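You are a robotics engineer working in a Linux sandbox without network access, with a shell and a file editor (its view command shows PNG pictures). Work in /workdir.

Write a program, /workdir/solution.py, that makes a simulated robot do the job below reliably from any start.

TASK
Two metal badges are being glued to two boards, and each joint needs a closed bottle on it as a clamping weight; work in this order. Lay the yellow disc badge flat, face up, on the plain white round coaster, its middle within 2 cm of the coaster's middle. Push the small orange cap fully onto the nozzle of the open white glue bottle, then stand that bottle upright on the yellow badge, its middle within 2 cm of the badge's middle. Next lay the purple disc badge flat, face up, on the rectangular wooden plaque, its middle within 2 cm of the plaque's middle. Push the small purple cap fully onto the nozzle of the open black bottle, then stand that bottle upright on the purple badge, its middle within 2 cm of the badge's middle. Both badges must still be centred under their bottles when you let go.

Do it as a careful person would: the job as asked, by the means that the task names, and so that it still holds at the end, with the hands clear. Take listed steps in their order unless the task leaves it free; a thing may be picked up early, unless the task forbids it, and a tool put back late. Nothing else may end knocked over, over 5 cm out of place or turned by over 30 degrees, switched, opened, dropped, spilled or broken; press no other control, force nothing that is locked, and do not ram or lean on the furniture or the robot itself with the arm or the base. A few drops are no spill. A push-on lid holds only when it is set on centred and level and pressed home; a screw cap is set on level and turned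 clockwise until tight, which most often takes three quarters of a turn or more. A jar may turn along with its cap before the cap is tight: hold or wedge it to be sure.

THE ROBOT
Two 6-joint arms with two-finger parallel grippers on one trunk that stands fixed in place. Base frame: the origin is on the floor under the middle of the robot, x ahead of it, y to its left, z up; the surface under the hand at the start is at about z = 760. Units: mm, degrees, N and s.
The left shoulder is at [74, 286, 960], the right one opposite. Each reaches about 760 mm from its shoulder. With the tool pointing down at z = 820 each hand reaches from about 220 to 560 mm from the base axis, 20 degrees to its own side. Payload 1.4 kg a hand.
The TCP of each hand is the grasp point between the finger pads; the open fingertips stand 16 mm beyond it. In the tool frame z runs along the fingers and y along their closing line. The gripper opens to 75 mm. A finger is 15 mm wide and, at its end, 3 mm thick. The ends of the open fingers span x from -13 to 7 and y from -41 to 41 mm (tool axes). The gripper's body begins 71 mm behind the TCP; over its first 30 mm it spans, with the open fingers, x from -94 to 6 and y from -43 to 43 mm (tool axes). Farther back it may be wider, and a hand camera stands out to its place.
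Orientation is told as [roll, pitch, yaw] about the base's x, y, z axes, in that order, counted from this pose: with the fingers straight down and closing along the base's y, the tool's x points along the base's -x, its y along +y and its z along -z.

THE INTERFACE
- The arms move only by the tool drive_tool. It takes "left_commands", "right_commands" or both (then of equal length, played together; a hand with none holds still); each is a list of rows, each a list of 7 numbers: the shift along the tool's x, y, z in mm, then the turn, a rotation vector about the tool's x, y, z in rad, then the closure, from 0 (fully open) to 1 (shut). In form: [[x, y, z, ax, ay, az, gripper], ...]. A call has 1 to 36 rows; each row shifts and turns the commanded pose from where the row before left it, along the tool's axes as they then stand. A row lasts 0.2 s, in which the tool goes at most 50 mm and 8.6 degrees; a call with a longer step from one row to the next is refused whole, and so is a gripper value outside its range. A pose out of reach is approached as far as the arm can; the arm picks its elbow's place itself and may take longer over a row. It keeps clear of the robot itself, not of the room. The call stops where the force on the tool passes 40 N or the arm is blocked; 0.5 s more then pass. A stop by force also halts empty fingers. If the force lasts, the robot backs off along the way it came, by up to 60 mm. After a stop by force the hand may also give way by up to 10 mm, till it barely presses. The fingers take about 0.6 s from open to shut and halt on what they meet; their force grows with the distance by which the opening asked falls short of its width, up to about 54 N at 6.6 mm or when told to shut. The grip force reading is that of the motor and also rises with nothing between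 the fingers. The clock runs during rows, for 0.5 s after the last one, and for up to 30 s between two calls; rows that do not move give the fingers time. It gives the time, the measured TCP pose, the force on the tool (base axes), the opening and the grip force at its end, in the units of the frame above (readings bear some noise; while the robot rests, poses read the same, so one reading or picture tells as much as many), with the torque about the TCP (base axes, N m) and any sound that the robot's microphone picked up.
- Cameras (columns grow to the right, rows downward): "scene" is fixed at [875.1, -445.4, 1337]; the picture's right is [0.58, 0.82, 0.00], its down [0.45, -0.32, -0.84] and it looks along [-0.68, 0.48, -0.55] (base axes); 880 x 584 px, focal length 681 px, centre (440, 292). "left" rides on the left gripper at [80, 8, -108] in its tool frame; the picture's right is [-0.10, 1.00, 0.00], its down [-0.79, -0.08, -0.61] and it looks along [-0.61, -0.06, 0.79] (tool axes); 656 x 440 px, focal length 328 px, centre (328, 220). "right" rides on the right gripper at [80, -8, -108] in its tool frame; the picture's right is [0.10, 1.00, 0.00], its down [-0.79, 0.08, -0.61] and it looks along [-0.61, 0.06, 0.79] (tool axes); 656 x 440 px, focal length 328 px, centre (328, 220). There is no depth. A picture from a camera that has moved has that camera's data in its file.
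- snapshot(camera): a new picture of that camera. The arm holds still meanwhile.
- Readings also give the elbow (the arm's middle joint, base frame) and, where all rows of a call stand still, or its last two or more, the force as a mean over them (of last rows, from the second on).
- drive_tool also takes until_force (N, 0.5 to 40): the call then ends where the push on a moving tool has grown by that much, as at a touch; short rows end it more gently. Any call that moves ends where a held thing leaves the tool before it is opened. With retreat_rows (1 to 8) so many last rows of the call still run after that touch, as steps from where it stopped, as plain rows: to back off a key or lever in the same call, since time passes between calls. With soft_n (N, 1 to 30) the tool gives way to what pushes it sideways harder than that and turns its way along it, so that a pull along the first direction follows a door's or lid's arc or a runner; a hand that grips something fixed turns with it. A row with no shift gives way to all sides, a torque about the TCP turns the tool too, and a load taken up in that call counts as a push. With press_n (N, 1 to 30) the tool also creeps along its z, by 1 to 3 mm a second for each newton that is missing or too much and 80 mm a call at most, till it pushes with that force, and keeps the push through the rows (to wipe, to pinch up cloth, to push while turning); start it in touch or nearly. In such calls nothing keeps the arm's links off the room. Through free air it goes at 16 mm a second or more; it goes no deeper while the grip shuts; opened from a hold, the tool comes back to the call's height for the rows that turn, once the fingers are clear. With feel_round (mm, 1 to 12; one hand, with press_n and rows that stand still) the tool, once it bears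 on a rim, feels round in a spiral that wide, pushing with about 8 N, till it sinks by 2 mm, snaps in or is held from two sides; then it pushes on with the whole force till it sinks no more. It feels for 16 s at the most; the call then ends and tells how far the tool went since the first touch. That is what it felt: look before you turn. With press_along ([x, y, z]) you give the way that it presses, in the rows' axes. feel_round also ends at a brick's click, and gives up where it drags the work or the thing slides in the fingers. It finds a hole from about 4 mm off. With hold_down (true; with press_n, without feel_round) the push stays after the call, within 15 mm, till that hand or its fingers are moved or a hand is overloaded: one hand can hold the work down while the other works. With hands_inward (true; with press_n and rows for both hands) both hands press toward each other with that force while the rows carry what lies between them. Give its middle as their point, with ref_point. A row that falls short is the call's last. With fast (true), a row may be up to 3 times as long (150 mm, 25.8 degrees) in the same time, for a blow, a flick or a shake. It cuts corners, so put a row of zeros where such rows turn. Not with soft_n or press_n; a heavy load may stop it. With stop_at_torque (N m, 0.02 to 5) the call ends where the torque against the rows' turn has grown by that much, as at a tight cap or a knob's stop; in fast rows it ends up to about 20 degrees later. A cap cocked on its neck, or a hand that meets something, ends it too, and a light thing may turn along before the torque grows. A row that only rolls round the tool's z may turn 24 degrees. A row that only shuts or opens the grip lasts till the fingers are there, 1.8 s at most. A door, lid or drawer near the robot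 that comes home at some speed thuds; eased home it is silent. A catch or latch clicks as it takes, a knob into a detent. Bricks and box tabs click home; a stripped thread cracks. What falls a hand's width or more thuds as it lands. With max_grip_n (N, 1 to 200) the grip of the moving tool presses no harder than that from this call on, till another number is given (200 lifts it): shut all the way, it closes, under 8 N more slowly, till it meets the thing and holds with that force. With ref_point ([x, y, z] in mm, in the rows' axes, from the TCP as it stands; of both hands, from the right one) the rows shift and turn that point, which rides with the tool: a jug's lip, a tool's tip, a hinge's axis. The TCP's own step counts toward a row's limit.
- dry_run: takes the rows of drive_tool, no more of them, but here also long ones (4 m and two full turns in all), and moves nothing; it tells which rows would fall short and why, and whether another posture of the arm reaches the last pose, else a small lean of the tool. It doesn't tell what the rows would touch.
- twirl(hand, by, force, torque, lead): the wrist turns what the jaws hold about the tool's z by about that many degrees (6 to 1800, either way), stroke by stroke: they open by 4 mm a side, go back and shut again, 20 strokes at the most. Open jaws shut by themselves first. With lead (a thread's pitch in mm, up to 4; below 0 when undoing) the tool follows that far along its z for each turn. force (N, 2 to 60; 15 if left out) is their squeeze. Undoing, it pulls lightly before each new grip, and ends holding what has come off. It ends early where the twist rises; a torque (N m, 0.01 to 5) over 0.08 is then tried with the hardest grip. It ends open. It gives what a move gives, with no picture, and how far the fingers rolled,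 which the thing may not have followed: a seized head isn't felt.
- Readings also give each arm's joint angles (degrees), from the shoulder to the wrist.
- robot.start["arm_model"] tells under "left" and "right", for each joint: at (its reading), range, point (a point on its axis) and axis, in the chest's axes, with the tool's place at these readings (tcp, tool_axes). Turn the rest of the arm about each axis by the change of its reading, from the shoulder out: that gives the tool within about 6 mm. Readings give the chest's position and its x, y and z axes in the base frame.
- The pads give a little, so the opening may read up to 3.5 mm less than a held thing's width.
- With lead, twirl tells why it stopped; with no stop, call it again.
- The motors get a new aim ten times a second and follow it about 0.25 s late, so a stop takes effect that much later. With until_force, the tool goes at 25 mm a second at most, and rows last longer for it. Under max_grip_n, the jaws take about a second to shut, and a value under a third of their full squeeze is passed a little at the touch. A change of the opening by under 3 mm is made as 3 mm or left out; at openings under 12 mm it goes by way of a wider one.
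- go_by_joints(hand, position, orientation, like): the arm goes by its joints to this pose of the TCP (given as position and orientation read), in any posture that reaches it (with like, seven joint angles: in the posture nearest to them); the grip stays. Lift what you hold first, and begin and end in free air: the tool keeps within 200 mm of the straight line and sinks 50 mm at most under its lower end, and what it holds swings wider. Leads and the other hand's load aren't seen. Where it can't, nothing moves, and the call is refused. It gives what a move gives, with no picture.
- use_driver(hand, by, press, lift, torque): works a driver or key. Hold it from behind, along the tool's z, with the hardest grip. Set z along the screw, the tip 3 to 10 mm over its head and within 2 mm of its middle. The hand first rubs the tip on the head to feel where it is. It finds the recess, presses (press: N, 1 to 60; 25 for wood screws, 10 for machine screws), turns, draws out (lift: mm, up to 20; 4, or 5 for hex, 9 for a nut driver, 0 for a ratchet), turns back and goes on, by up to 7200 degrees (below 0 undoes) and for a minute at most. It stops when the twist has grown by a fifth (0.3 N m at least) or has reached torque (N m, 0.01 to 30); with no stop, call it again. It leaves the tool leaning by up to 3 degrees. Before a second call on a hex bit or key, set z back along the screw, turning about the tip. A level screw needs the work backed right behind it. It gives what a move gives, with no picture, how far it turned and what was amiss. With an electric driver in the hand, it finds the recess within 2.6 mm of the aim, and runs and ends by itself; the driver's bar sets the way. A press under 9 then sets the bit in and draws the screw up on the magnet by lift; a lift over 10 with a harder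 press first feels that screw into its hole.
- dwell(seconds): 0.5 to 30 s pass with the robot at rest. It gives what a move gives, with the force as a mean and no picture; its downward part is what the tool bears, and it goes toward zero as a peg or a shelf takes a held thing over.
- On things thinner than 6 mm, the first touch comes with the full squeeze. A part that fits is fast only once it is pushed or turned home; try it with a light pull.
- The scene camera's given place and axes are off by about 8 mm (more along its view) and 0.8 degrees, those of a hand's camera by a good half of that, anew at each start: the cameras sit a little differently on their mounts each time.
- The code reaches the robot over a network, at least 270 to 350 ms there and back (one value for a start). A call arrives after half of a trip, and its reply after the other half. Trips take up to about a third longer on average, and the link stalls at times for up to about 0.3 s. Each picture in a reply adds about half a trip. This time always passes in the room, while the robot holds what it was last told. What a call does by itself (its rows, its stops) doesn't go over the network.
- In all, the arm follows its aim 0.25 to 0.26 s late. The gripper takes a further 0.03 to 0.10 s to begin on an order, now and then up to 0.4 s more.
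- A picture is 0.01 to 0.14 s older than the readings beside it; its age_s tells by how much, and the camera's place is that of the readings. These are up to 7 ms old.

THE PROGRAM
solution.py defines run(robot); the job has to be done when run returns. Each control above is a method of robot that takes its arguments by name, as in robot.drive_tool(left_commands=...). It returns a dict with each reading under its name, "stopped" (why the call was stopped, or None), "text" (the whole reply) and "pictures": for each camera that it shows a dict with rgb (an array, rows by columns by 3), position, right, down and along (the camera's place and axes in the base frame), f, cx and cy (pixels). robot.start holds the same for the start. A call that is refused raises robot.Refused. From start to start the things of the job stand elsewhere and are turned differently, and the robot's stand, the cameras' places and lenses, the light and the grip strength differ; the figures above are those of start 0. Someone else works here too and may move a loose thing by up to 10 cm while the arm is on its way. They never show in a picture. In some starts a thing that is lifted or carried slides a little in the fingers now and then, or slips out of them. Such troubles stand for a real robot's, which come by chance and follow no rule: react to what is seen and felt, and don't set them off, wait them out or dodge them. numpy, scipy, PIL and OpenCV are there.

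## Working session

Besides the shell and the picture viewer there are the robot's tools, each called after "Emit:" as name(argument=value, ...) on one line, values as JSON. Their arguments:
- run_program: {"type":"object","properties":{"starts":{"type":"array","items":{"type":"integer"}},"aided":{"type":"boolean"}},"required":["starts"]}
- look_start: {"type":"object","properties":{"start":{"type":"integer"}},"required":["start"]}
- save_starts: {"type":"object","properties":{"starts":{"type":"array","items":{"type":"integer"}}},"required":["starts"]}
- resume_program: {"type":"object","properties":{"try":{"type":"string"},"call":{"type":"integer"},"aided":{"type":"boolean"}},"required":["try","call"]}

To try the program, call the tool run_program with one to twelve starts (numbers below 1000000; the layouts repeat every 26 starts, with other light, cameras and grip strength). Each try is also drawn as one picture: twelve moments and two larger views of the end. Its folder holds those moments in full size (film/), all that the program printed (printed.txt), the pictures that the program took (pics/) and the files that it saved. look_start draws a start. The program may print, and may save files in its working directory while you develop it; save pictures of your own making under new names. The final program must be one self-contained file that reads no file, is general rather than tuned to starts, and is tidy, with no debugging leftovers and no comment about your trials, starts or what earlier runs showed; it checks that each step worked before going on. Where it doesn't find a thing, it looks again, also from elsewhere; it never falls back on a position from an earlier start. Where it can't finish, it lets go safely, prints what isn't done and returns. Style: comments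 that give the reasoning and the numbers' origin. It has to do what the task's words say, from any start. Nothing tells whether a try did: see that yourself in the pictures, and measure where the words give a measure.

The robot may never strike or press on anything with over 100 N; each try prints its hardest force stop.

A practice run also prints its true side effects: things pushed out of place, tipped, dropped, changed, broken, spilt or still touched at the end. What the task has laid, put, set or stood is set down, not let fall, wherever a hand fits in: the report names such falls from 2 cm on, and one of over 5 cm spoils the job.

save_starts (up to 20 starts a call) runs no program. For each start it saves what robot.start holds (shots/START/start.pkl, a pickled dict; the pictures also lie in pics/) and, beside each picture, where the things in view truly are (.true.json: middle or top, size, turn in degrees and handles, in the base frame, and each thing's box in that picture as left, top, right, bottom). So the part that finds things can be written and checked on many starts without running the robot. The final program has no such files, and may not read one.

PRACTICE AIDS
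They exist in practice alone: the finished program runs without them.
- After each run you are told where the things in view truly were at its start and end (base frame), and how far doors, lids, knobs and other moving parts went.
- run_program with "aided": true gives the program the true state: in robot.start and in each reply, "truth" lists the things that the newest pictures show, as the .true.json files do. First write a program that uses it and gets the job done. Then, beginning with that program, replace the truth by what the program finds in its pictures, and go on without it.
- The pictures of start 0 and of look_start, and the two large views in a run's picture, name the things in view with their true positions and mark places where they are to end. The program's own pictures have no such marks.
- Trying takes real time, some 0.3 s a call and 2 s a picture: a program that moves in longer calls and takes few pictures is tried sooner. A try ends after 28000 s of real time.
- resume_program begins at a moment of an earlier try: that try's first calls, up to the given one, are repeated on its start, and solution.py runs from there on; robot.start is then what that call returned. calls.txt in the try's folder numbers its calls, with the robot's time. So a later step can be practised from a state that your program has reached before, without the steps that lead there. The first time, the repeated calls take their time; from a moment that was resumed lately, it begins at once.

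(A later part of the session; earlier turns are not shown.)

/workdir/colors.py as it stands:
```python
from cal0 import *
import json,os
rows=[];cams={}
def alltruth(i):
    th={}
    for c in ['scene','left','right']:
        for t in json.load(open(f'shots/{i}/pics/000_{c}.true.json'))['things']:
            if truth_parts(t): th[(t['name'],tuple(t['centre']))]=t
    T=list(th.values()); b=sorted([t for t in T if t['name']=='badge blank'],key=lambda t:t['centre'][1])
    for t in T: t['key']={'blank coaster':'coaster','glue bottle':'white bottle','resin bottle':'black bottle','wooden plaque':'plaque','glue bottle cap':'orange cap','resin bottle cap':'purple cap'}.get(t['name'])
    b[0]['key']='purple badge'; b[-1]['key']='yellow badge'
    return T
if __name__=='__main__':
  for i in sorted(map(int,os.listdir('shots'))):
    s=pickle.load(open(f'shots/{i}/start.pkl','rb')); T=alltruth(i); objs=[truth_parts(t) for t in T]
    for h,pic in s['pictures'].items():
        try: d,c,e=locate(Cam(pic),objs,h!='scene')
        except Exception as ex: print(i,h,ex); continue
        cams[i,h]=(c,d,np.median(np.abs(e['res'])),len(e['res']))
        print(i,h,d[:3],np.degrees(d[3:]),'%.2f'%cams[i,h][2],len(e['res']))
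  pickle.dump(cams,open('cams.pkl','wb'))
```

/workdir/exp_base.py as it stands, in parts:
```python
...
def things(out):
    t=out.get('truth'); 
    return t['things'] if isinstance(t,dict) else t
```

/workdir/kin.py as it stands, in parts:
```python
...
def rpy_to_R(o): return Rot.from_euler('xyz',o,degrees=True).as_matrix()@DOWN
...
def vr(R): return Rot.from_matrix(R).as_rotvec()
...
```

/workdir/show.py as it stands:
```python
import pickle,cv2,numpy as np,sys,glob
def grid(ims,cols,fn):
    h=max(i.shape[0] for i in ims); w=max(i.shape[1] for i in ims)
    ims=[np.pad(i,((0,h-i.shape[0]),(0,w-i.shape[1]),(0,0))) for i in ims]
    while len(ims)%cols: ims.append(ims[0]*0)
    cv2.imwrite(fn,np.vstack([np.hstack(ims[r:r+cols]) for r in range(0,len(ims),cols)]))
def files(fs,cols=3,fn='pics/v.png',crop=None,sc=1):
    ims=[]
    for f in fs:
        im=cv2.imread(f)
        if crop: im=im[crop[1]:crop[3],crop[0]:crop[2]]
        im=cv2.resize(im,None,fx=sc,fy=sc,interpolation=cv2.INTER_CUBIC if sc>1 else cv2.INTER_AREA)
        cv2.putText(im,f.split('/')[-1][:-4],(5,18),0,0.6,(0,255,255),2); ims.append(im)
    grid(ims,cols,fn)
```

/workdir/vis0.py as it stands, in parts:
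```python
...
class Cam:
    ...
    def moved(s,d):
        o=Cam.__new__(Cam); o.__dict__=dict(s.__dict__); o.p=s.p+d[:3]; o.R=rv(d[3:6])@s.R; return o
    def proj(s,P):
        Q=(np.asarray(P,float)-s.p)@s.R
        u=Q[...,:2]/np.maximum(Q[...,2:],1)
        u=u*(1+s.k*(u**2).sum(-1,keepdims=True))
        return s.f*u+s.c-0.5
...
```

```bash
cd /workdir; cat > fing.py <<'E'
from cal0 import *
import os
def toolcam(pic,reading,h):
    c=Cam(pic); p=np.array(reading[h+'_position']); R=rpy_to_R(reading[h+'_orientation'])
    c.p=R.T@(c.p-p); c.R=R.T@c.R; return c
ZO=np.array([16,10,4,-2,-8,-16,-24,-32,-40]); ZI=np.array([16,8,0,-10,-22,-34])
def model(s,w):
    out=[]
    for sg in (-1,1):
        o=np.c_[np.full(len(ZO),6.5),s[:len(ZO)],ZO+0.0]; i=np.c_[s[len(ZO):len(ZO)+len(ZI)],np.zeros(len(ZI)),ZI+0.0]
        P=np.vstack([o[::-1],[[6.5,0,16]],i]); P[:,2]+=s[-2]; P[:,1]=sg*(P[:,1]+w/2+s[-1])
        if sg<0: P=P[::-1]
        out.append(P)
    return out
def pts(c,s,w):
    X=[];N=[]
    for P in model(s,w):
        for a,b in zip(P[:-1],P[1:]):
            e=c.proj(b)-c.proj(a); t=np.linspace(0.125,0.875,4)[:,None]
            X.append(a*(1-t)+b*t); N.append(np.tile(np.array([-e[1],e[0]])/np.linalg.norm(e),(4,1)))
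    return np.vstack(X),np.vstack(N)
def dark_edges(G,u,n,reach):
    t=np.arange(-reach-1.5,reach+1.51,0.5); g=(u[:,None]+n[:,None]*t[None,:,None]).astype(np.float32)
    S=cv2.remap(G,g[...,0],g[...,1],cv2.INTER_LINEAR,borderMode=cv2.BORDER_REPLICATE)
    D=(S[:,4:]-S[:,:-4]); t=t[2:-2]; j=np.clip(D.argmax(1),1,len(t)-2); i=np.arange(len(u))
    a,b,c=D[i,j-1],D[i,j],D[i,j+1]
    return t[j]+0.5*np.clip(0.5*(a-c)/np.minimum(a-2*b+c,-1e-6),-1,1),b
if __name__=='__main__':
    C=[]
    for i in sorted(map(int,os.listdir('shots'))):
        s=pickle.load(open(f'shots/{i}/start.pkl','rb'))
        for h in ('left','right'): C.append((toolcam(s['pictures'][h],s,h),h,s[h+'_gripper_width']))
    for h in ('left','right'):
        a=np.array([np.r_[c.p,np.degrees(vr(c.R))] for c,hh,w in C if hh==h]); print(h,a.mean(0),a.std(0))
    s=np.r_[3,4,5,6,8,11,14,17,20,-3,-11,-19,-29,-41,-53,0,0.]
    G=[cv2.GaussianBlur(c.img.astype(np.float32).mean(2),(0,0),0.6) for c,_,_ in C]
    D=np.zeros((len(C),6))
    for k,(c,h,w) in enumerate(C):
        X,N=pts(c,s,w); best=-1e9; Gb=cv2.GaussianBlur(G[k],(0,0),1.5)
        for dx in range(-12,13,2):
            for dy in range(-12,13,2):
                for dz in (-8,-4,0,4,8):
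                    d=np.r_[c.R@[dx,dy,dz],0,0,0]; u=c.moved(d).proj(X); f=lambda u: cv2.remap(Gb,u[None,:,0].astype(np.float32),u[None,:,1].astype(np.float32),1)
                    sc=np.clip(f(u+3*N)-f(u-3*N),-30,50).mean()
                    if sc>best: best=sc; D[k]=d
    sc=np.r_[np.full(3,.01),np.full(3,1e-5)]; pri=np.r_[[3.5]*3,[0.005]*3]
    for reach in (8,6,5,4,3,2,2,2):
        ns=len(s); H=np.zeros((ns+6*len(C),)*2); g=np.zeros(len(H)); RR=[]
        for k,(c,h,w) in enumerate(C):
            cc=c.moved(D[k]); X,N=pts(cc,s,w); u=cc.proj(X); t,b=dark_edges(G[k],u,N,reach); r=-t
            Jm=np.zeros((len(r),ns+6))
            for j in range(ns): e=np.zeros(ns); e[j]=.01; Jm[:,j]=((cc.proj(pts(cc,s+e,w)[0])-u)*N).sum(1)/.01
            for j in range(6): e=np.zeros(6); e[j]=sc[j]; Jm[:,ns+j]=((c.moved(D[k]+e).proj(X)-u)*N).sum(1)/sc[j]
            W=np.clip(b/25,0,1)/(1+(r/(reach/4))**2); ix=np.r_[0:ns,ns+6*k:ns+6*k+6]
            H[np.ix_(ix,ix)]+=Jm.T@(Jm*W[:,None]); g[ix]+=Jm.T@(W*r); RR.append(r)
            H[ix[-6:],ix[-6:]]+=1/pri**2; g[ix[-6:]]+=D[k]/pri**2
        H[range(ns),range(ns)]+=0.1; H[ns-1,ns-1]+=1e9
        dx=-np.linalg.solve(H,g); s=s+dx[:ns]; D+=dx[ns:].reshape(-1,6)
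        print(reach,np.median(np.abs(RR)),s)
    print('mount mean',D[0::2].mean(0),D[1::2].mean(0),'std',D[:,:3].std(0),np.degrees(D[:,3:]).std(0))
    print(np.round(np.median(np.abs(RR),1),2)); print(np.round(np.median(RR,0),1))
    ims=[]
    for k in (0,1,8,11):
        c,h,w=C[k]; cc=c.moved(D[k]); X,N=pts(cc,s,w)
        im=cv2.resize((255*(c.img[150:330,150:490,::-1]/255)**.6).astype(np.uint8),None,fx=2.8,fy=2.8,interpolation=cv2.INTER_CUBIC)
        for u in cc.proj(X): cv2.circle(im,tuple(np.round(((u-150+0.5)*2.8-0.5)*16).astype(int).tolist()),16,(0,255,0),-1,cv2.LINE_AA,4)
        ims.append(im)
    grid(ims,2,'pics/v.png'); pickle.dump((s,D),open('fing.pkl','wb'))
E
python3 fing.py
```

```text
left [  79.81    7.75 -107.82  -28.47  -31.36   91.76] [0.53 0.54 0.31 0.06 0.07 0.07]
right [  79.82   -7.85 -107.58  -30.58  -27.72   81.1 ] [0.72 0.54 0.59 0.05 0.05 0.06]
8 1.5613224674016237 [  2.97   4.06   5.15   6.15   7.04  10.16  13.54  16.85  20.2   -4.11 -11.83 -18.2  -23.83 -31.86 -42.44  -1.22  -0.  ]
6 0.24933722615242004 [  2.75   3.83   4.89   6.02   6.89   9.67  13.15  16.46  19.84  -4.5  -11.99 -18.61 -24.79 -32.56 -41.07  -1.12  -0.  ]
5 0.15399834513664246 [  2.69   3.78   4.84   5.96   6.86   9.58  13.07  16.38  19.75  -4.53 -11.98 -18.59 -24.89 -32.67 -40.9   -1.09  -0.  ]
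4 0.14750073105096817 [  2.67   3.77   4.83   5.95   6.84   9.56  13.05  16.36  19.74  -4.53 -11.97 -18.58 -24.89 -32.7  -40.86  -1.09  -0.  ]
3 0.14327219873666763 [  2.67   3.77   4.82   5.94   6.84   9.56  13.05  16.36  19.74  -4.5  -11.94 -18.56 -24.87 -32.72 -40.89  -1.09  -0.  ]
2 0.13865958154201508 [  2.66   3.77   4.82   5.94   6.85   9.56  13.05  16.37  19.74  -4.49 -11.9  -18.55 -24.85 -32.75 -40.95  -1.08  -0.  ]
2 0.13470512628555298 [  2.66   3.77   4.82   5.94   6.85   9.56  13.04  16.37  19.74  -4.48 -11.89 -18.55 -24.85 -32.78 -40.99  -1.09  -0.  ]
2 0.1335820034146309 [  2.66   3.77   4.82   5.94   6.85   9.56  13.05  16.37  19.74  -4.48 -11.88 -18.55 -24.85 -32.79 -41.02  -1.09  -0.  ]
mount mean [0.71 0.44 0.23 0.   0.   0.  ] [ 0.38  0.21 -0.23 -0.    0.   -0.  ] std [3.83 2.82 4.55] [0.23 0.18 0.16]
[0.13 0.21 0.13 0.16 0.17 0.15 0.13 0.14 0.14 0.17 0.13 0.21 0.11 0.14 0.1  0.09 0.18 0.12 0.12 0.1  0.12 0.19 0.12 0.09 0.17 0.17 0.11 0.11 0.14 0.07 0.11 0.17 0.16 0.1  0.93 0.12 0.15
 0.14 0.14 0.13 0.12 0.18 0.09 0.1  0.12 0.14 0.11 0.12 0.08 0.13 0.13 0.15 0.12 0.1  0.19 0.11 0.14 0.12 0.13 0.15 0.16 0.19 0.16 0.14 0.1  0.11 0.14 0.15 0.11 0.14 0.12 0.15 0.17 0.14
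 0.15 0.13 0.14 0.11 0.12 0.11 0.16 0.15 0.14 0.11 0.15 0.13 0.12 0.15 0.1  0.11 0.13 0.14]
[ 0.1  0.1  0.   0.   0.1  0.   0.   0.1  0.   0.   0.   0.1 -0.  -0.1 -0.   0.   0.  -0.  -0.  -0.  -0.1 -0.1 -0.1 -0.1  0.8  0.2 -0.2 -0.   0.1  0.   0.   0.   0.   0.   0.   0.   0.
  0.   0.   0.1  0.1 -0.  -0.1 -0.2  0.1  0.4  0.2 -0.1 -0.2 -0.1 -0.1 -0.  -0.   0.  -0.  -0.  -0.  -0.   0.  -0.  -0.  -0.  -0.  -0.  -0.   0.   0.1  0.1  0.  -0.  -0.1 -0.1 -0.   0.3
  0.4  0.1 -0.2 -0.1 -0.   0.   0.1  0.  -0.  -0.  -0.   0.  -0.  -0.  -0.  -0.  -0.   0.  -0.1 -0.3  0.2  0.6 -0.  -0.1 -0.1 -0.1 -0.1 -0.  -0.   0.  -0.  -0.1 -0.1 -0.1  0.   0.   0.
  0.   0.1  0.1  0.1  0.3  0.4  0.3  0.3  0.3]
```

View /workdir/pics/v.png

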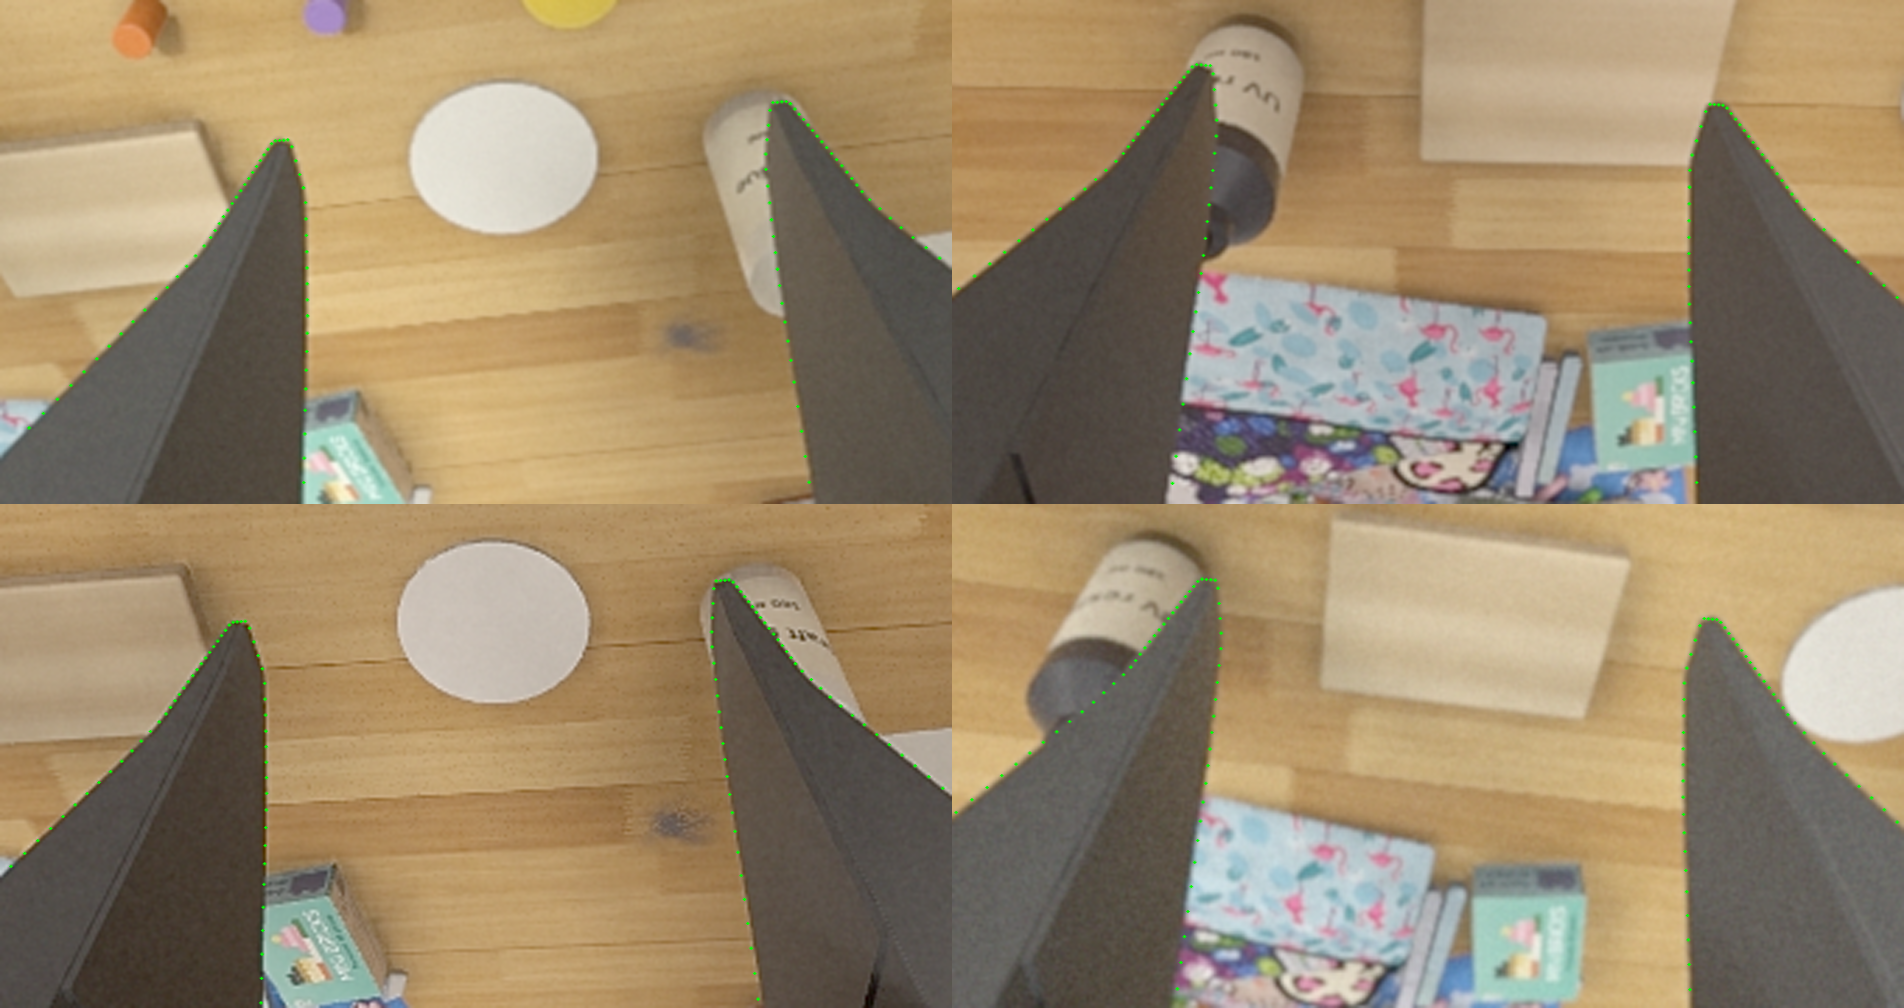

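```bash
mkdir -p /workdir/src; cd /workdir; cat > src/a_geometry.py <<'E'
"""Glue two badges to two boards and weigh each down with a closed bottle.

The arm readings are off by millimetres and degrees, far more than a 16 mm cap
on a nozzle allows.  So every picture is matched against the outlines of the
things of the job, and one filter keeps the places of these things together
with the present error of each arm.  All moves are planned in that corrected
frame.  Units are mm, N and radians, except where a name says degrees.
"""
from types import SimpleNamespace

import cv2
import numpy as np
from scipy.spatial.transform import Rotation

HANDS = ("left", "right")
UP = np.array([0.0, 0.0, 1.0])
TABLE_Z = 760.0          # given; the filter takes up what it is off by
FULL_OPENING = 75.0      # given


# ------------------------------------------------------------------ geometry

def turn(vector):
    """The rotation matrix of a rotation vector."""
    angle = np.linalg.norm(vector)
    if angle < 1e-12:
        return np.eye(3)
    x, y, z = np.asarray(vector) / angle
    k = np.array([[0, -z, y], [z, 0, -x], [-y, x, 0]])
    return np.eye(3) + np.sin(angle) * k + (1 - np.cos(angle)) * k @ k


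def turn_of(matrix):
    return Rotation.from_matrix(matrix).as_rotvec()


def nearest_rotation(columns):
    return Rotation.from_matrix(np.array(columns, float).T).as_matrix()


def length(vector):
    return float(np.linalg.norm(vector))


def ramp(value, zero, one):
    return np.clip((value - zero) / (one - zero), 0, 1)


class Pose:
    """A place and its axes; `a * b` is b, given in a, as seen from outside."""

    def __init__(self, p=(0, 0, 0), axes=np.eye(3)):
        self.p, self.axes = np.array(p, float), np.array(axes, float)

    def __mul__(self, other):
        return Pose(self.p + self.axes @ other.p, self.axes @ other.axes)

    def inverse(self):
        return Pose(-self.axes.T @ self.p, self.axes.T)

    def carry(self, points):
        return np.asarray(points) @ self.axes.T + self.p

    def moved(self, shift, spin=(0, 0, 0)):
        """Shifted, and turned about its own origin, along the outer axes."""
        return Pose(self.p + shift, turn(spin) @ self.axes)

    def towards(self, other, part):
        return self.moved(part * (other.p - self.p), part * turn_of(other.axes @ self.axes.T))


FINGERS_DOWN = np.diag([-1.0, 1.0, -1.0])     # the tool's axes at roll = pitch = yaw = 0


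def tool_axes(heading, lean):
    """Fingers closing level, leaning forward by `lean` along `heading`."""
    return turn(heading * UP) @ turn([0, -lean, 0]) @ FINGERS_DOWN


def lathe(*rings):
    """The corners of a convex body of revolution, from its (radius, height) rings."""
    angle = np.linspace(0, 2 * np.pi, 48, endpoint=False)
    return np.vstack([np.c_[r * np.cos(angle), r * np.sin(angle), np.full(48, z)] for r, z in rings])


def block(xs, ys, zs):
    return np.array([[x, y, z] for x in xs for y in ys for z in zs], float)


# ------------------------------------------------- the things and the gripper

# Visible shapes as convex parts, measured from pictures, standing on z = 0.
# A badge's dome overhangs its 38 mm body, the plaque's edge is chamfered, and
# a bottle is a body with a shoulder, a collar and a tapering nozzle.
COLLAR_Z, NOZZLE_Z, CAP_HEIGHT = 120.0, 143.0, 26.5
CAP = lathe((7.9, 0), (7.9, CAP_HEIGHT))
BOTTLE = [lathe((24.2, 0), (24.2, 98), (11.2, 113)), lathe((11.2, 113), (11.2, COLLAR_Z))]
NOZZLE = lathe((5.6, COLLAR_Z), (5.6, 128), (2.0, NOZZLE_Z))
SHAPES = {
    "badge": [lathe((20.0, 0), (21.7, 3), (12, 5.3), (5, 6))],
    "coaster": [lathe((45.1, 0), (45.1, 3.8))],
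    "plaque": [np.vstack([block((-64.5, 64.5), (-44.5, 44.5), (0, 12)),
                          block((-61.5, 61.5), (-41.5, 41.5), (14,))])],
    "cap": [CAP],
    "bottle": BOTTLE + [NOZZLE],
}
# (radius, height) of the body that can be gripped or bumped into
SIZES = {"badge": (19.0, 6.0), "coaster": (45.0, 4.0), "plaque": (79.0, 14.0),
         "cap": (8.0, 27.0), "bottle": (24.0, 147.0)}
# name: kind, colour class
THINGS = {
    "white bottle": ("bottle", "pale"), "black bottle": ("bottle", "dark"),
    "orange cap": ("cap", "orange"), "purple cap": ("cap", "purple"),
    "yellow badge": ("badge", "yellow"), "purple badge": ("badge", "purple"),
    "coaster": ("coaster", "white"), "plaque": ("plaque", "beige"),
}

# A finger's outline as its camera sees it: (x, distance outward from the pad,
# z) in tool axes, down the outer edge to the tip and back up the far edge.
FINGER_OUTLINE = np.array([
    [6.5, 19.7, -41], [6.5, 13.0, -25], [6.5, 7.0, -10.5], [6.5, 4.9, 3], [6.5, 2.7, 15],
    [6.5, 0, 15], [-4.5, 0, 15], [-11.9, 0, 7], [-18.5, 0, -1], [-32.8, 0, -23]])
FINGERTIP = np.array([6.5, 0, 15.5])     # the corner that is lowest when the tool leans forward


def gripper_parts(opening):
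    """The gripper as convex parts in tool axes: two per finger, then its body."""
    tip = block((-5, 7), (0, 3), (16,))
    knee = block((-26, 7), (0, 7), (-10,))
    root = block((-60, 7), (0, 27), (-57, -71))
    parts = [(np.vstack(part) + [0, opening / 2, 0]) * [1, side, 1]
             for side in (-1, 1) for part in ((tip, knee), (knee, root))]
    return parts + [block((-94, 7), (-45, 45), (-101, -57))]


class Thing:
    def __init__(self, name, slot):
        self.name, self.slot = name, slot       # slot: where the filter keeps x, y and heading
        self.kind, self.colour = THINGS[name]
        self.radius, self.height = SIZES[self.kind]
        self.known = False                      # has a place in the filter
        self.lying = False                      # on its side
        self.floor = TABLE_Z                    # the height of what it rests on
        self.holder = None                      # the arm that holds it
        self.in_hand = None                     # then: its pose in tool axes
        self.cap = None                         # of a bottle: the cap that is on it
        self.bottle = None                      # of a cap: the bottle it is on

    def parts(self):
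        return BOTTLE + [CAP + COLLAR_Z * UP] if self.cap else SHAPES[self.kind]

    def loose(self):
        return self.holder is None and self.bottle is None

    def top(self):
        return self.floor + (2 * self.radius if self.lying else self.height)

    def resting(self, x, y, heading, lying, floor):
        """Its pose with its middle over (x, y); lying, its top points along the heading."""
        spot = Pose([x, y, floor], turn(heading * UP))
        if lying:
            return spot * Pose([-self.height / 2, 0, self.radius], turn([0, np.pi / 2, 0]))
        return spot


# ---------------------------------------------------------------- kinematics

class Linkage:
    """One arm's six moving joints, from the model that the robot hands over."""

    def __init__(self, start, hand):
        model = start["arm_model"][hand]
        self.used = [i for i, (low, high) in enumerate(model["range"]) if high > low]
        chest = Pose(start["chest position"], nearest_rotation(start["chest axes"]))
        self.rest = np.radians(model["at"])[self.used]
        self.limits = np.radians(model["range"])[self.used]
        self.points = chest.carry(model["point"])[self.used]
        self.axes = np.array(model["axis"])[self.used] @ chest.axes.T
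        self.tool = chest * Pose(model["tcp"], nearest_rotation(model["tool_axes"]))

    def forward(self, angles):
        """The tool's pose, and each joint's point and axis."""
        frame, points, axes = Pose(), [], []
        for point, axis, change in zip(self.points, self.axes, angles - self.rest):
            points.append(frame.carry(point))
            axes.append(frame.axes @ axis)
            spin = turn(axis * change)
            frame = frame * Pose(point - spin @ point, spin)
        return frame * self.tool, np.array(points), np.array(axes)

    def solve(self, goal, angles=None):
        """Joint angles for a tool pose (damped least squares), or None."""
        angles = self.rest if angles is None else angles
        lever = 200.0      # weighs a radian like the shift it makes over the hand's length
        for _ in range(30):
            tool, points, axes = self.forward(angles)
            miss = np.r_[goal.p - tool.p, lever * turn_of(goal.axes @ tool.axes.T)]
            if length(miss) < 0.5:
                return angles
            slope = np.vstack([np.cross(axes, tool.p - points).T, lever * axes.T])
            step = np.linalg.solve(slope.T @ slope + 100 * np.eye(6), slope.T @ miss)
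            angles = np.clip(angles + step * min(1, 0.35 / np.abs(step).max()), *self.limits.T)
        return None

    def slack(self, angles):
        """How far the tightest joint is from its limit; the elbow's limit is the stretched arm."""
        return float(np.minimum(angles - self.limits[:, 0], self.limits[:, 1] - angles).min())

    def heading_to(self, point):
        return float(np.arctan2(*(point - self.points[0])[1::-1]))


E
cat > src/b_vision.py <<'E'
# ------------------------------------------------------------------ pictures

def sample(image, pixels):
    """The image's values at pixel positions of any array shape."""
    grid = pixels.reshape(-1, 2).astype(np.float32)
    count = len(grid)
    grid = np.pad(grid, ((0, -count % 1024), (0, 0))).reshape(-1, 1024, 2)   # remap takes short rows only
    values = cv2.remap(image, grid, None, cv2.INTER_LINEAR, borderMode=cv2.BORDER_REPLICATE)
    return values.reshape(-1, *image.shape[2:])[:count].reshape(*pixels.shape[:-1], *image.shape[2:])


def within(polygon, pixels):
    sides = np.roll(polygon, -1, 0) - polygon
    outward = np.c_[sides[:, 1], -sides[:, 0]]
    return (pixels @ outward.T < (polygon * outward).sum(1)).all(1)


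class View:
    """One picture, with the pose that its camera is believed to have had."""

    def __init__(self, picture, pose):
        self.pose, self.focal = pose, picture["f"]
        self.centre = np.array([picture["cx"], picture["cy"]]) - 0.5
        self.smooth = cv2.GaussianBlur(picture["rgb"].astype(np.float32), (0, 0), 0.7)
        self.size = np.array(self.smooth.shape[1::-1])
        # Brightness, red over green and green over blue, as logarithms: exposure
        # and colour cast then only add constants.  Shadows change the first
        # alone, so it counts least in telling an edge.
        red, green, blue = np.moveaxis(np.log(self.smooth + 6), 2, 0)
        self.tones = np.dstack([green, red - green, green - blue])
        self.contrast = self.tones * np.float32([0.6, 1.4, 1.4])
        self.classes = {}

    def sort_colours(self):
        """Grade each pixel from 0 to 1 for each colour class.

        The wood of the table serves as the white balance.  Each ramp lies about
        midway between the measured tones of a thing and of what it could be
        mistaken for."""
        tones = self.tones[::4, ::4].reshape(-1, 3)
        wood = np.array([0, 0.32, 0.58])
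        for spread in (0.25, 0.15):
            near = np.hypot(2 * (tones[:, 1] - wood[1]), tones[:, 2] - wood[2]) < spread
            wood = np.median(tones[near] if near.any() else tones, axis=0)
        light, red, yellow = np.moveaxis(self.tones - np.float32(wood), 2, 0)
        grey = -red - yellow          # 0 for wood, 0.4 for plaque and labels, 0.75 for white
        plain = ramp(yellow, -0.8, -0.65) * ramp(red, -0.5, -0.36) * ramp(red, 0.02, -0.04)
        pale = plain * ramp(grey, 0.13, 0.28) * ramp(light, -0.95, -0.65)
        self.classes = {
            "yellow": ramp(yellow - 2 * red, 0.25, 0.5) * ramp(red, 0.12, 0.03) * ramp(light, -0.8, -0.5),
            "orange": ramp(red, 0.18, 0.32) * ramp(yellow, -0.35, -0.15),
            "purple": ramp(yellow, -0.55, -0.75) * ramp(red, -0.24, -0.12) * ramp(red, 0.4, 0.28),
            "white": plain * ramp(grey, 0.45, 0.6) * ramp(light, -0.5, -0.2),
            "beige": pale * ramp(grey, 0.68, 0.56),
            "pale": pale,
            "dark": ramp(light, -0.35, -0.7) * ramp(red, 0.25, 0.12),
        }
        self.classes["label"] = np.maximum(pale, self.classes["dark"])
        self.classes["wood"] = ramp(np.hypot(1.5 * red, yellow), 0.42, 0.28) * ramp(light, -1.0, -0.7)

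    def project(self, points):
        """Pixels and depths of points."""
        local = (points - self.pose.p) @ self.pose.axes
        depth = local[..., 2]
        return self.focal * local[..., :2] / np.maximum(depth, 5)[..., None] + self.centre, depth

    def gradient(self, points, normals):
        """How many pixels each point's image moves along its normal per mm of shift."""
        local = (points - self.pose.p) @ self.pose.axes
        along = -(normals * local[:, :2]).sum(1) / local[:, 2]
        return (self.focal / local[:, 2:] * np.c_[normals, along]) @ self.pose.axes.T

    def cover(self, parts, margin):
        """The depth from which these convex parts hide what lies behind, per pixel."""
        cover = np.full(self.size[::-1], np.inf, np.float32)
        for part in sorted(parts, key=lambda part: -self.project(part)[1].min()):
            pixels, depth = self.project(part)
            if depth.max() > 5:
                hull = cv2.convexHull(np.clip(pixels, -2e4, 2e4).astype(np.int32))
                cv2.fillConvexPoly(cover, hull, float(depth.min()))
                cv2.polylines(cover, [hull], True, float(depth.min()), 2 * margin + 1)
        return cover

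    def visible(self, points, cover):
        pixels, depth = self.project(points)
        inside = ((pixels > 3) & (pixels < self.size - 4)).all(-1) & (depth > 15)
        column, row = np.moveaxis(np.clip(pixels, 0, self.size - 1).astype(int), -1, 0)
        return pixels, inside & (depth < cover[row, column])

    def outline(self, parts):
        """Points 2.5 px apart on the outline of convex parts, and its outward normals."""
        hulls = []
        for part in parts:
            pixels, depth = self.project(part)
            if depth.min() < 15:
                return np.zeros((0, 3)), np.zeros((0, 2))
            corners = cv2.convexHull(pixels.astype(np.float32), returnPoints=False)[:, 0]
            hulls.append((part[corners], pixels[corners]))
        points, normals = [], []
        for corners, pixels in hulls:
            sides = np.roll(pixels, -1, 0) - pixels
            lengths = np.linalg.norm(sides, axis=1) + 1e-9
            starts = np.r_[0, np.cumsum(lengths)]
            way = np.arange(0, starts[-1], max(2.5, starts[-1] / 300))
            side = np.searchsorted(starts, way, side="right") - 1
            part = ((way - starts[side]) / lengths[side])[:, None]
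            point = corners[side] * (1 - part) + np.roll(corners, -1, 0)[side] * part
            normal = np.c_[sides[side, 1], -sides[side, 0]] / lengths[side, None]
            outer = np.ones(len(way), bool)
            for _, other in hulls:
                if other is not pixels:
                    outer &= ~within(other, self.project(point)[0] + normal)
            points.append(point[outer])
            normals.append(normal[outer])
        return np.vstack(points), np.vstack(normals)

    def edges(self, pixels, normals, reach, dark_inside=False):
        """The offset along each normal of the best edge within reach, and its strength."""
        steps = np.arange(-reach - 1.5, reach + 1.6, 0.5)
        line = pixels[:, None] + normals[:, None] * steps[:, None]
        if dark_inside:
            profile = sample(self.smooth, line).mean(2)
            jump = (profile[:, 4:] - profile[:, :-4]) / 60
        else:
            beside = normals[:, None, ::-1] * [-1, 1]
            profile = sum(sample(self.contrast, line + k * beside) for k in (-1, 0, 1)) / 3
            jump = np.linalg.norm(profile[:, 4:] - profile[:, :-4], axis=2)
        steps = steps[2:-2]
        best = np.clip((jump * np.exp(-0.5 * (steps / reach) ** 2)).argmax(1), 1, len(steps) - 2)
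        before, peak, after = (jump[np.arange(len(best)), best + k] for k in (-1, 0, 1))
        fraction = np.clip(0.5 * (before - after) / np.minimum(before - 2 * peak + after, -1e-6), -1, 1)
        return steps[best] + 0.5 * fraction, peak


EDGE_NOISE = 1.0     # px; edges are found to 0.3 px, but neighbours err alike


def fit_outline(view, parts, guess, spread, cover, reach=6.0, outline=None):
    """Move a body from its guessed pose until its outline lies on edges of the picture.

    `spread` is how far it may shift (3 values) and turn (3).  The result tells
    which share of the outline is in sight and which share of that has an edge."""
    change = np.zeros(6)
    for reach in (reach, reach, 0.7 * reach, max(0.5 * reach, 2.0), 2.0, 2.0):
        pose = guess.moved(change[:3], change[3:])
        points, normals = outline(pose) if outline else view.outline([pose.carry(part) for part in parts])
        pixels, seen = view.visible(points, cover)
        if seen.sum() < 8:
            return None
        points, normals, pixels = points[seen], normals[seen], pixels[seen]
        offsets, strength = view.edges(pixels, normals, reach, dark_inside=outline is not None)
        gradient = view.gradient(points, normals)
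        slope = np.c_[gradient, np.cross(points - pose.p, gradient)]
        step = np.zeros(6)
        for _ in range(4):
            misses = offsets - slope @ step
            weights = ramp(strength, 0.03, 0.25) / (1 + (4 * misses / reach) ** 2) / EDGE_NOISE ** 2
            stiffness = slope.T @ (slope * weights[:, None]) + np.diag(spread ** -2.0)
            step = np.linalg.solve(stiffness, slope.T @ (weights * offsets) - change / spread ** 2)
        change += step
    misses = offsets - slope @ step
    return SimpleNamespace(
        pose=guess.moved(change[:3], change[3:]), change=change, stiffness=stiffness, seen=seen.mean(),
        support=np.mean((np.abs(misses) < 1.0) & (strength > 0.08)), count=int(seen.sum()),
        points=pose.inverse().carry(points), normals=normals, weights=weights,
        targets=pixels + normals * offsets[:, None])


def probes(thing, pose, camera):
    """Points that should show the thing's colours, and points around it that should not.

    Gives (colour class, points, whether inside).  Those of a cylinder lie in the
    plane through its axis that faces the camera."""
    around = np.linspace(0, 2 * np.pi, 12, endpoint=False)
    circle = np.c_[np.cos(around), np.sin(around), 0 * around]
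    if thing.kind == "plaque":
        frame = np.vstack([block((-1, -0.4, 0.4, 1), (-1, 1), (0,)), block((-1, 1), (-0.4, 0.4), (0,))])
        groups = [(thing.colour, np.vstack([frame * [55, 35, 0], frame[::2] * [30, 20, 0]]) + 14 * UP, True),
                  (thing.colour, frame * [78, 58, 0] + 7 * UP, False)]
    elif thing.kind in ("badge", "coaster"):
        radius = SHAPES[thing.kind][0][:, 0].max()
        groups = [(thing.colour, np.vstack([0.8 * circle, 0.45 * circle[::2]]) * radius + 4 * UP, True),
                  (thing.colour, circle * (1.1 * radius + 6) + 3 * UP, False)]
    else:
        sight = pose.inverse().carry(camera) * [1, 1, 0]
        side = np.cross(UP, sight / max(length(sight), 1e-6))

        def sheet(offsets, heights):
            return np.array([side * offset + UP * height for offset in offsets for height in heights])

        if thing.kind == "cap":
            groups = [(thing.colour, sheet((-4.5, 0, 4.5), (3, 10, 17, 24)), True),
                      (thing.colour, np.vstack([sheet((-13, 13), (3, 10, 17, 24)), sheet((0,), (-22, 48))]), False)]
        else:
            # Both bottles wear a pale label; their own colour shows at shoulder and collar.
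            groups = [("label", sheet((-17, 0, 17), (8, 30, 50, 70)), True),
                      ("pale", sheet((-18, 18), (28, 42, 56)), True),
                      (thing.colour, np.vstack([sheet((-16, 0, 16), (92, 100)), sheet((0,), (110, 118))]), True),
                      ("label", np.vstack([sheet((-31, 31), (8, 30, 50, 70, 92)), sheet((-22, 22), (140,))]), False)]
    return [(colour, pose.carry(points), inside) for colour, points, inside in groups]


def colour_scores(view, groups, shifts, cover):
    """How well the probes match when shifted by each of `shifts`: up to 1, and 0 if out of sight."""
    inner, outer = np.ones(len(shifts)), np.zeros(len(shifts))
    for colour, points, inside in groups:
        pixels, seen = view.visible(shifts[:, None] + points, cover)
        # Hidden probes count for nothing; at least half of a group has to speak.
        mean = (sample(view.classes[colour], pixels) * seen).sum(1) / np.maximum(seen.sum(1), len(points) / 2)
        if inside:
            inner = np.minimum(inner, mean)
        else:
            outer = mean
    return inner * (1 - 0.8 * outer)


E
cat > src/c_world.py <<'E'
# ---------------------------------------------------- what is known to be where

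# The part of the table that either hand can get at: x from, x to, y from, y to.
WORK_AREA = (170.0, 720.0, -560.0, 600.0)


class World:
    """A Kalman filter over each camera's pose error and each thing's x, y and heading."""

    def __init__(self):
        self.slots = {"left": 0, "right": 6, "scene": 12}
        self.things = {name: Thing(name, 18 + 3 * i) for i, name in enumerate(THINGS)}
        self.state = np.zeros(18 + 3 * len(THINGS))
        # Stated errors: "some millimetres and 2 to 6 degrees" for a hand, 8 mm
        # and 0.8 degrees for the scene camera.  The table's height adds to all.
        hand, scene = [6.0] * 3 + [0.05] * 3, [7.0] * 3 + [0.01] * 3
        self.variance = np.diag(np.r_[hand, hand, scene, [100.0, 100.0, 1.0] * len(THINGS)] ** 2)
        self.variance[np.ix_([2, 8, 14], [2, 8, 14])] += 8.0 ** 2

    def error(self, camera):
        return self.state[self.slots[camera]:][:6]

    def corrected(self, camera, read):
        return read.moved(self.error(camera)[:3], self.error(camera)[3:])

    def uncorrected(self, camera, true):
        return true.moved(-self.error(camera)[:3], -self.error(camera)[3:])

    def doubt(self, slot, spread):
        index = np.arange(slot, slot + len(spread))
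        self.variance[index, index] += np.square(spread)

    def spread(self, slot, count):
        return np.sqrt(np.diag(self.variance)[slot:slot + count])

    def place(self, thing):
        return self.state[thing.slot:thing.slot + 2].copy()

    def pose(self, thing):
        return thing.resting(*self.state[thing.slot:thing.slot + 3], thing.lying, thing.floor)

    def standing(self):
        return [thing for thing in self.things.values() if thing.known and thing.loose()]

    def put(self, thing, place, heading=0.0, lying=False, spread=40.0):
        """Give a thing a new place, of which the filter is to know nothing else."""
        span = slice(thing.slot, thing.slot + 3)
        self.state[span] = *place, heading
        self.variance[span, :] = self.variance[:, span] = 0
        self.doubt(thing.slot, [spread, spread, 0.5])
        thing.known, thing.lying = True, lying
        thing.floor = self.floor_at(place, thing)

    def distance(self, thing, points):
        """The level distance of points from a thing's footprint; below 0 inside."""
        x, y, heading = self.state[thing.slot:thing.slot + 3]
        local = (np.asarray(points)[..., :2] - [x, y]) @ turn(heading * UP)[:2, :2]
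        if thing.kind == "plaque" or thing.lying:
            beyond = np.abs(local) - ([thing.height / 2, thing.radius] if thing.lying else [65, 45])
            return np.linalg.norm(np.maximum(beyond, 0), axis=-1) + np.minimum(beyond.max(-1), 0)
        return np.linalg.norm(local, axis=-1) - thing.radius

    def floor_at(self, place, thing):
        """The height at which a thing would rest there: boards carry all, badges carry bottles."""
        carriers = {"coaster": (), "plaque": (), "badge": ("coaster", "plaque")}.get(
            thing.kind, ("coaster", "plaque", "badge"))
        return max([TABLE_Z] + [other.top() for other in self.standing()
                                if other.kind in carriers and self.distance(other, place) < 0])

    def absorb(self, camera, view, read, mount, matches):
        """Update the filter from matched outlines; gives the things that have been moved."""
        slot, moved = self.slots[camera], []

        def solve(variance):
            prior, state = np.linalg.inv(variance), self.state.copy()
            for _ in range(4):
                carrier = read.moved(state[slot:slot + 3], state[slot + 3:slot + 6])
                view.pose = carrier * mount
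                stiffness, pull = prior.copy(), prior @ (self.state - state)
                cost = (self.state - state) @ pull
                for thing, match in matches.items():
                    x, y, heading = state[thing.slot:thing.slot + 3]
                    points = thing.resting(x, y, heading, thing.lying, thing.floor).carry(match.points)
                    misses = ((match.targets - view.project(points)[0]) * match.normals).sum(1)
                    gradient = view.gradient(points, match.normals)
                    slope = np.zeros((len(points), len(state)))
                    slope[:, slot:slot + 6] = -np.c_[gradient, np.cross(points - carrier.p, gradient)]
                    slope[:, thing.slot:thing.slot + 2] = gradient[:, :2]
                    if thing.kind == "plaque" or thing.lying:
                        slope[:, thing.slot + 2] = np.cross(points - [x, y, 0], gradient)[:, 2]
                    stiffness += slope.T @ (slope * match.weights[:, None])
                    pull += slope.T @ (match.weights * misses)
                    cost += match.weights @ misses ** 2
                state += np.linalg.solve(stiffness, pull)
            return cost, state, stiffness

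        def freed(thing):
            variance = self.variance.copy()
            variance[thing.slot + np.arange(3), thing.slot + np.arange(3)] += np.square([60, 60, 0.5])
            return variance

        for thing in matches:
            self.doubt(thing.slot, [0.4, 0.4, 0.003])      # what the shapes are off by; keeps the filter humble
        cost, state, stiffness = solve(self.variance)
        # A thing has been moved if letting it go explains the picture far better (5 sigma).
        while cost > 25 and len(moved) < len(matches):
            trials = {thing: solve(freed(thing)) for thing in matches if thing not in moved}
            thing = min(trials, key=lambda thing: trials[thing][0])
            if cost - trials[thing][0] < 25:
                break
            moved.append(thing)
            self.variance, (cost, state, stiffness) = freed(thing), trials[thing]
        self.state, self.variance = state, np.linalg.inv(stiffness)
        view.pose = self.corrected(camera, read) * mount
        return moved

    def find(self, camera, view, thing, cover, middle, radius, lying):
        """Search the table round `middle` by colour, then prove the best places by their outline."""
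        step = max(3.0, min(thing.radius / 3, 8.0))
        offsets = np.arange(-radius, radius + step, step)
        grid = np.stack(np.meshgrid(offsets, offsets), -1).reshape(-1, 2)
        grid = grid[np.hypot(*grid.T) <= radius + step] + middle
        grid = grid[((grid > WORK_AREA[::2]) & (grid < WORK_AREA[1::2])).all(1)]
        if not len(grid):
            return None
        headings = [0.0]
        if thing.kind == "plaque" or lying:
            headings = np.arange(0, 2 * np.pi if lying and thing.kind == "bottle" else np.pi, np.pi / 12)
        floor = self.floor_at(middle, thing) if radius < 50 else TABLE_Z
        shifts = np.c_[grid - middle, np.zeros(len(grid))]
        scores = np.array([colour_scores(view, probes(thing, thing.resting(*middle, heading, lying, floor), view.pose.p),
                                         shifts, cover) for heading in headings])
        camera_spread = self.spread(self.slots[camera], 6)
        best = None
        for _ in range(3):
            turned, spot = np.unravel_index(scores.argmax(), scores.shape)
            if scores[turned, spot] < (0.3 if best is None else 0.9 * best.colour):
                break
            # The middle of the plateau round the peak is steadier than the peak.
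            near = np.hypot(*(grid - grid[spot]).T) < 1.5 * thing.radius
            place = grid[near & (scores[turned] > 0.9 * scores[turned, spot])].mean(0)
            scores[:, near] = 0
            match = self.prove(view, thing, cover, place, headings[turned], lying, camera_spread, 1.2 * step)
            if match and (best is None or match.merit > best.merit):
                best = match
        return best

    def prove(self, view, thing, cover, place, heading, lying, camera_spread, miss):
        """Fit the thing's outline at a place that is good to `miss` mm; None if it isn't there."""
        guess = thing.resting(*place, heading, lying, self.floor_at(place, thing))
        away = length(guess.p - view.pose.p)
        tilt = camera_spread[3:5].max() + 0.005
        spread = np.array([15, 15, 1 + camera_spread[2] + away * tilt, tilt, tilt, 0.2])
        match = fit_outline(view, thing.parts(), guess, spread, cover, np.clip(miss * view.focal / away, 3, 12))
        if match is None:
            return None
        match.colour = colour_scores(view, probes(thing, match.pose, view.pose.p), np.zeros((1, 3)), cover)[0]
        match.merit = match.colour * match.support * np.sqrt(match.seen)
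        match.lying, match.heading = lying, heading + match.change[5]
        match.place = match.pose.carry(UP * thing.height / 2 * lying)[:2]
        plausible = (np.abs(match.change / spread) < 3.5).all()
        return match if plausible and match.seen > 0.4 and match.support > 0.6 and match.colour > 0.35 else None


E
cat > t_survey.py <<'E'
import pickle,sys,os,time,json
exec(open('src/a_geometry.py').read()+open('src/b_vision.py').read()+open('src/c_world.py').read())
from show import grid
from colors import alltruth
np.set_printoptions(precision=2,suppress=True,linewidth=190)
s=pickle.load(open('shots/4/start.pkl','rb'))
ims=[]
L=pickle.load(open('runs/005_start4/log.pkl','rb'))
for pic in (s['pictures']['scene'],L[34][2]['pictures']['right'],L[10][2]['pictures']['left']):
    v=View(pic,Pose()); v.sort_colours()
    c=v.classes
    ims.append(pic['rgb'][:440,:656,::-1] if pic['rgb'].shape[0]==440 else cv2.resize(pic['rgb'][:,:,::-1],(656,440)))
    a=np.dstack([c['purple'],c['yellow'],c['orange']])+0.3*c['dark'][...,None]
    b=np.dstack([c['white'],c['pale']*0.5+c['white']*0.5,c['beige']])
    ims+= [cv2.resize((np.clip(x,0,1)*255).astype(np.uint8),(656,440)) for x in (a,b)]
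grid(ims,3,'pics/v.png')
E
python3 t_survey.py
```

```text
(no output)
```

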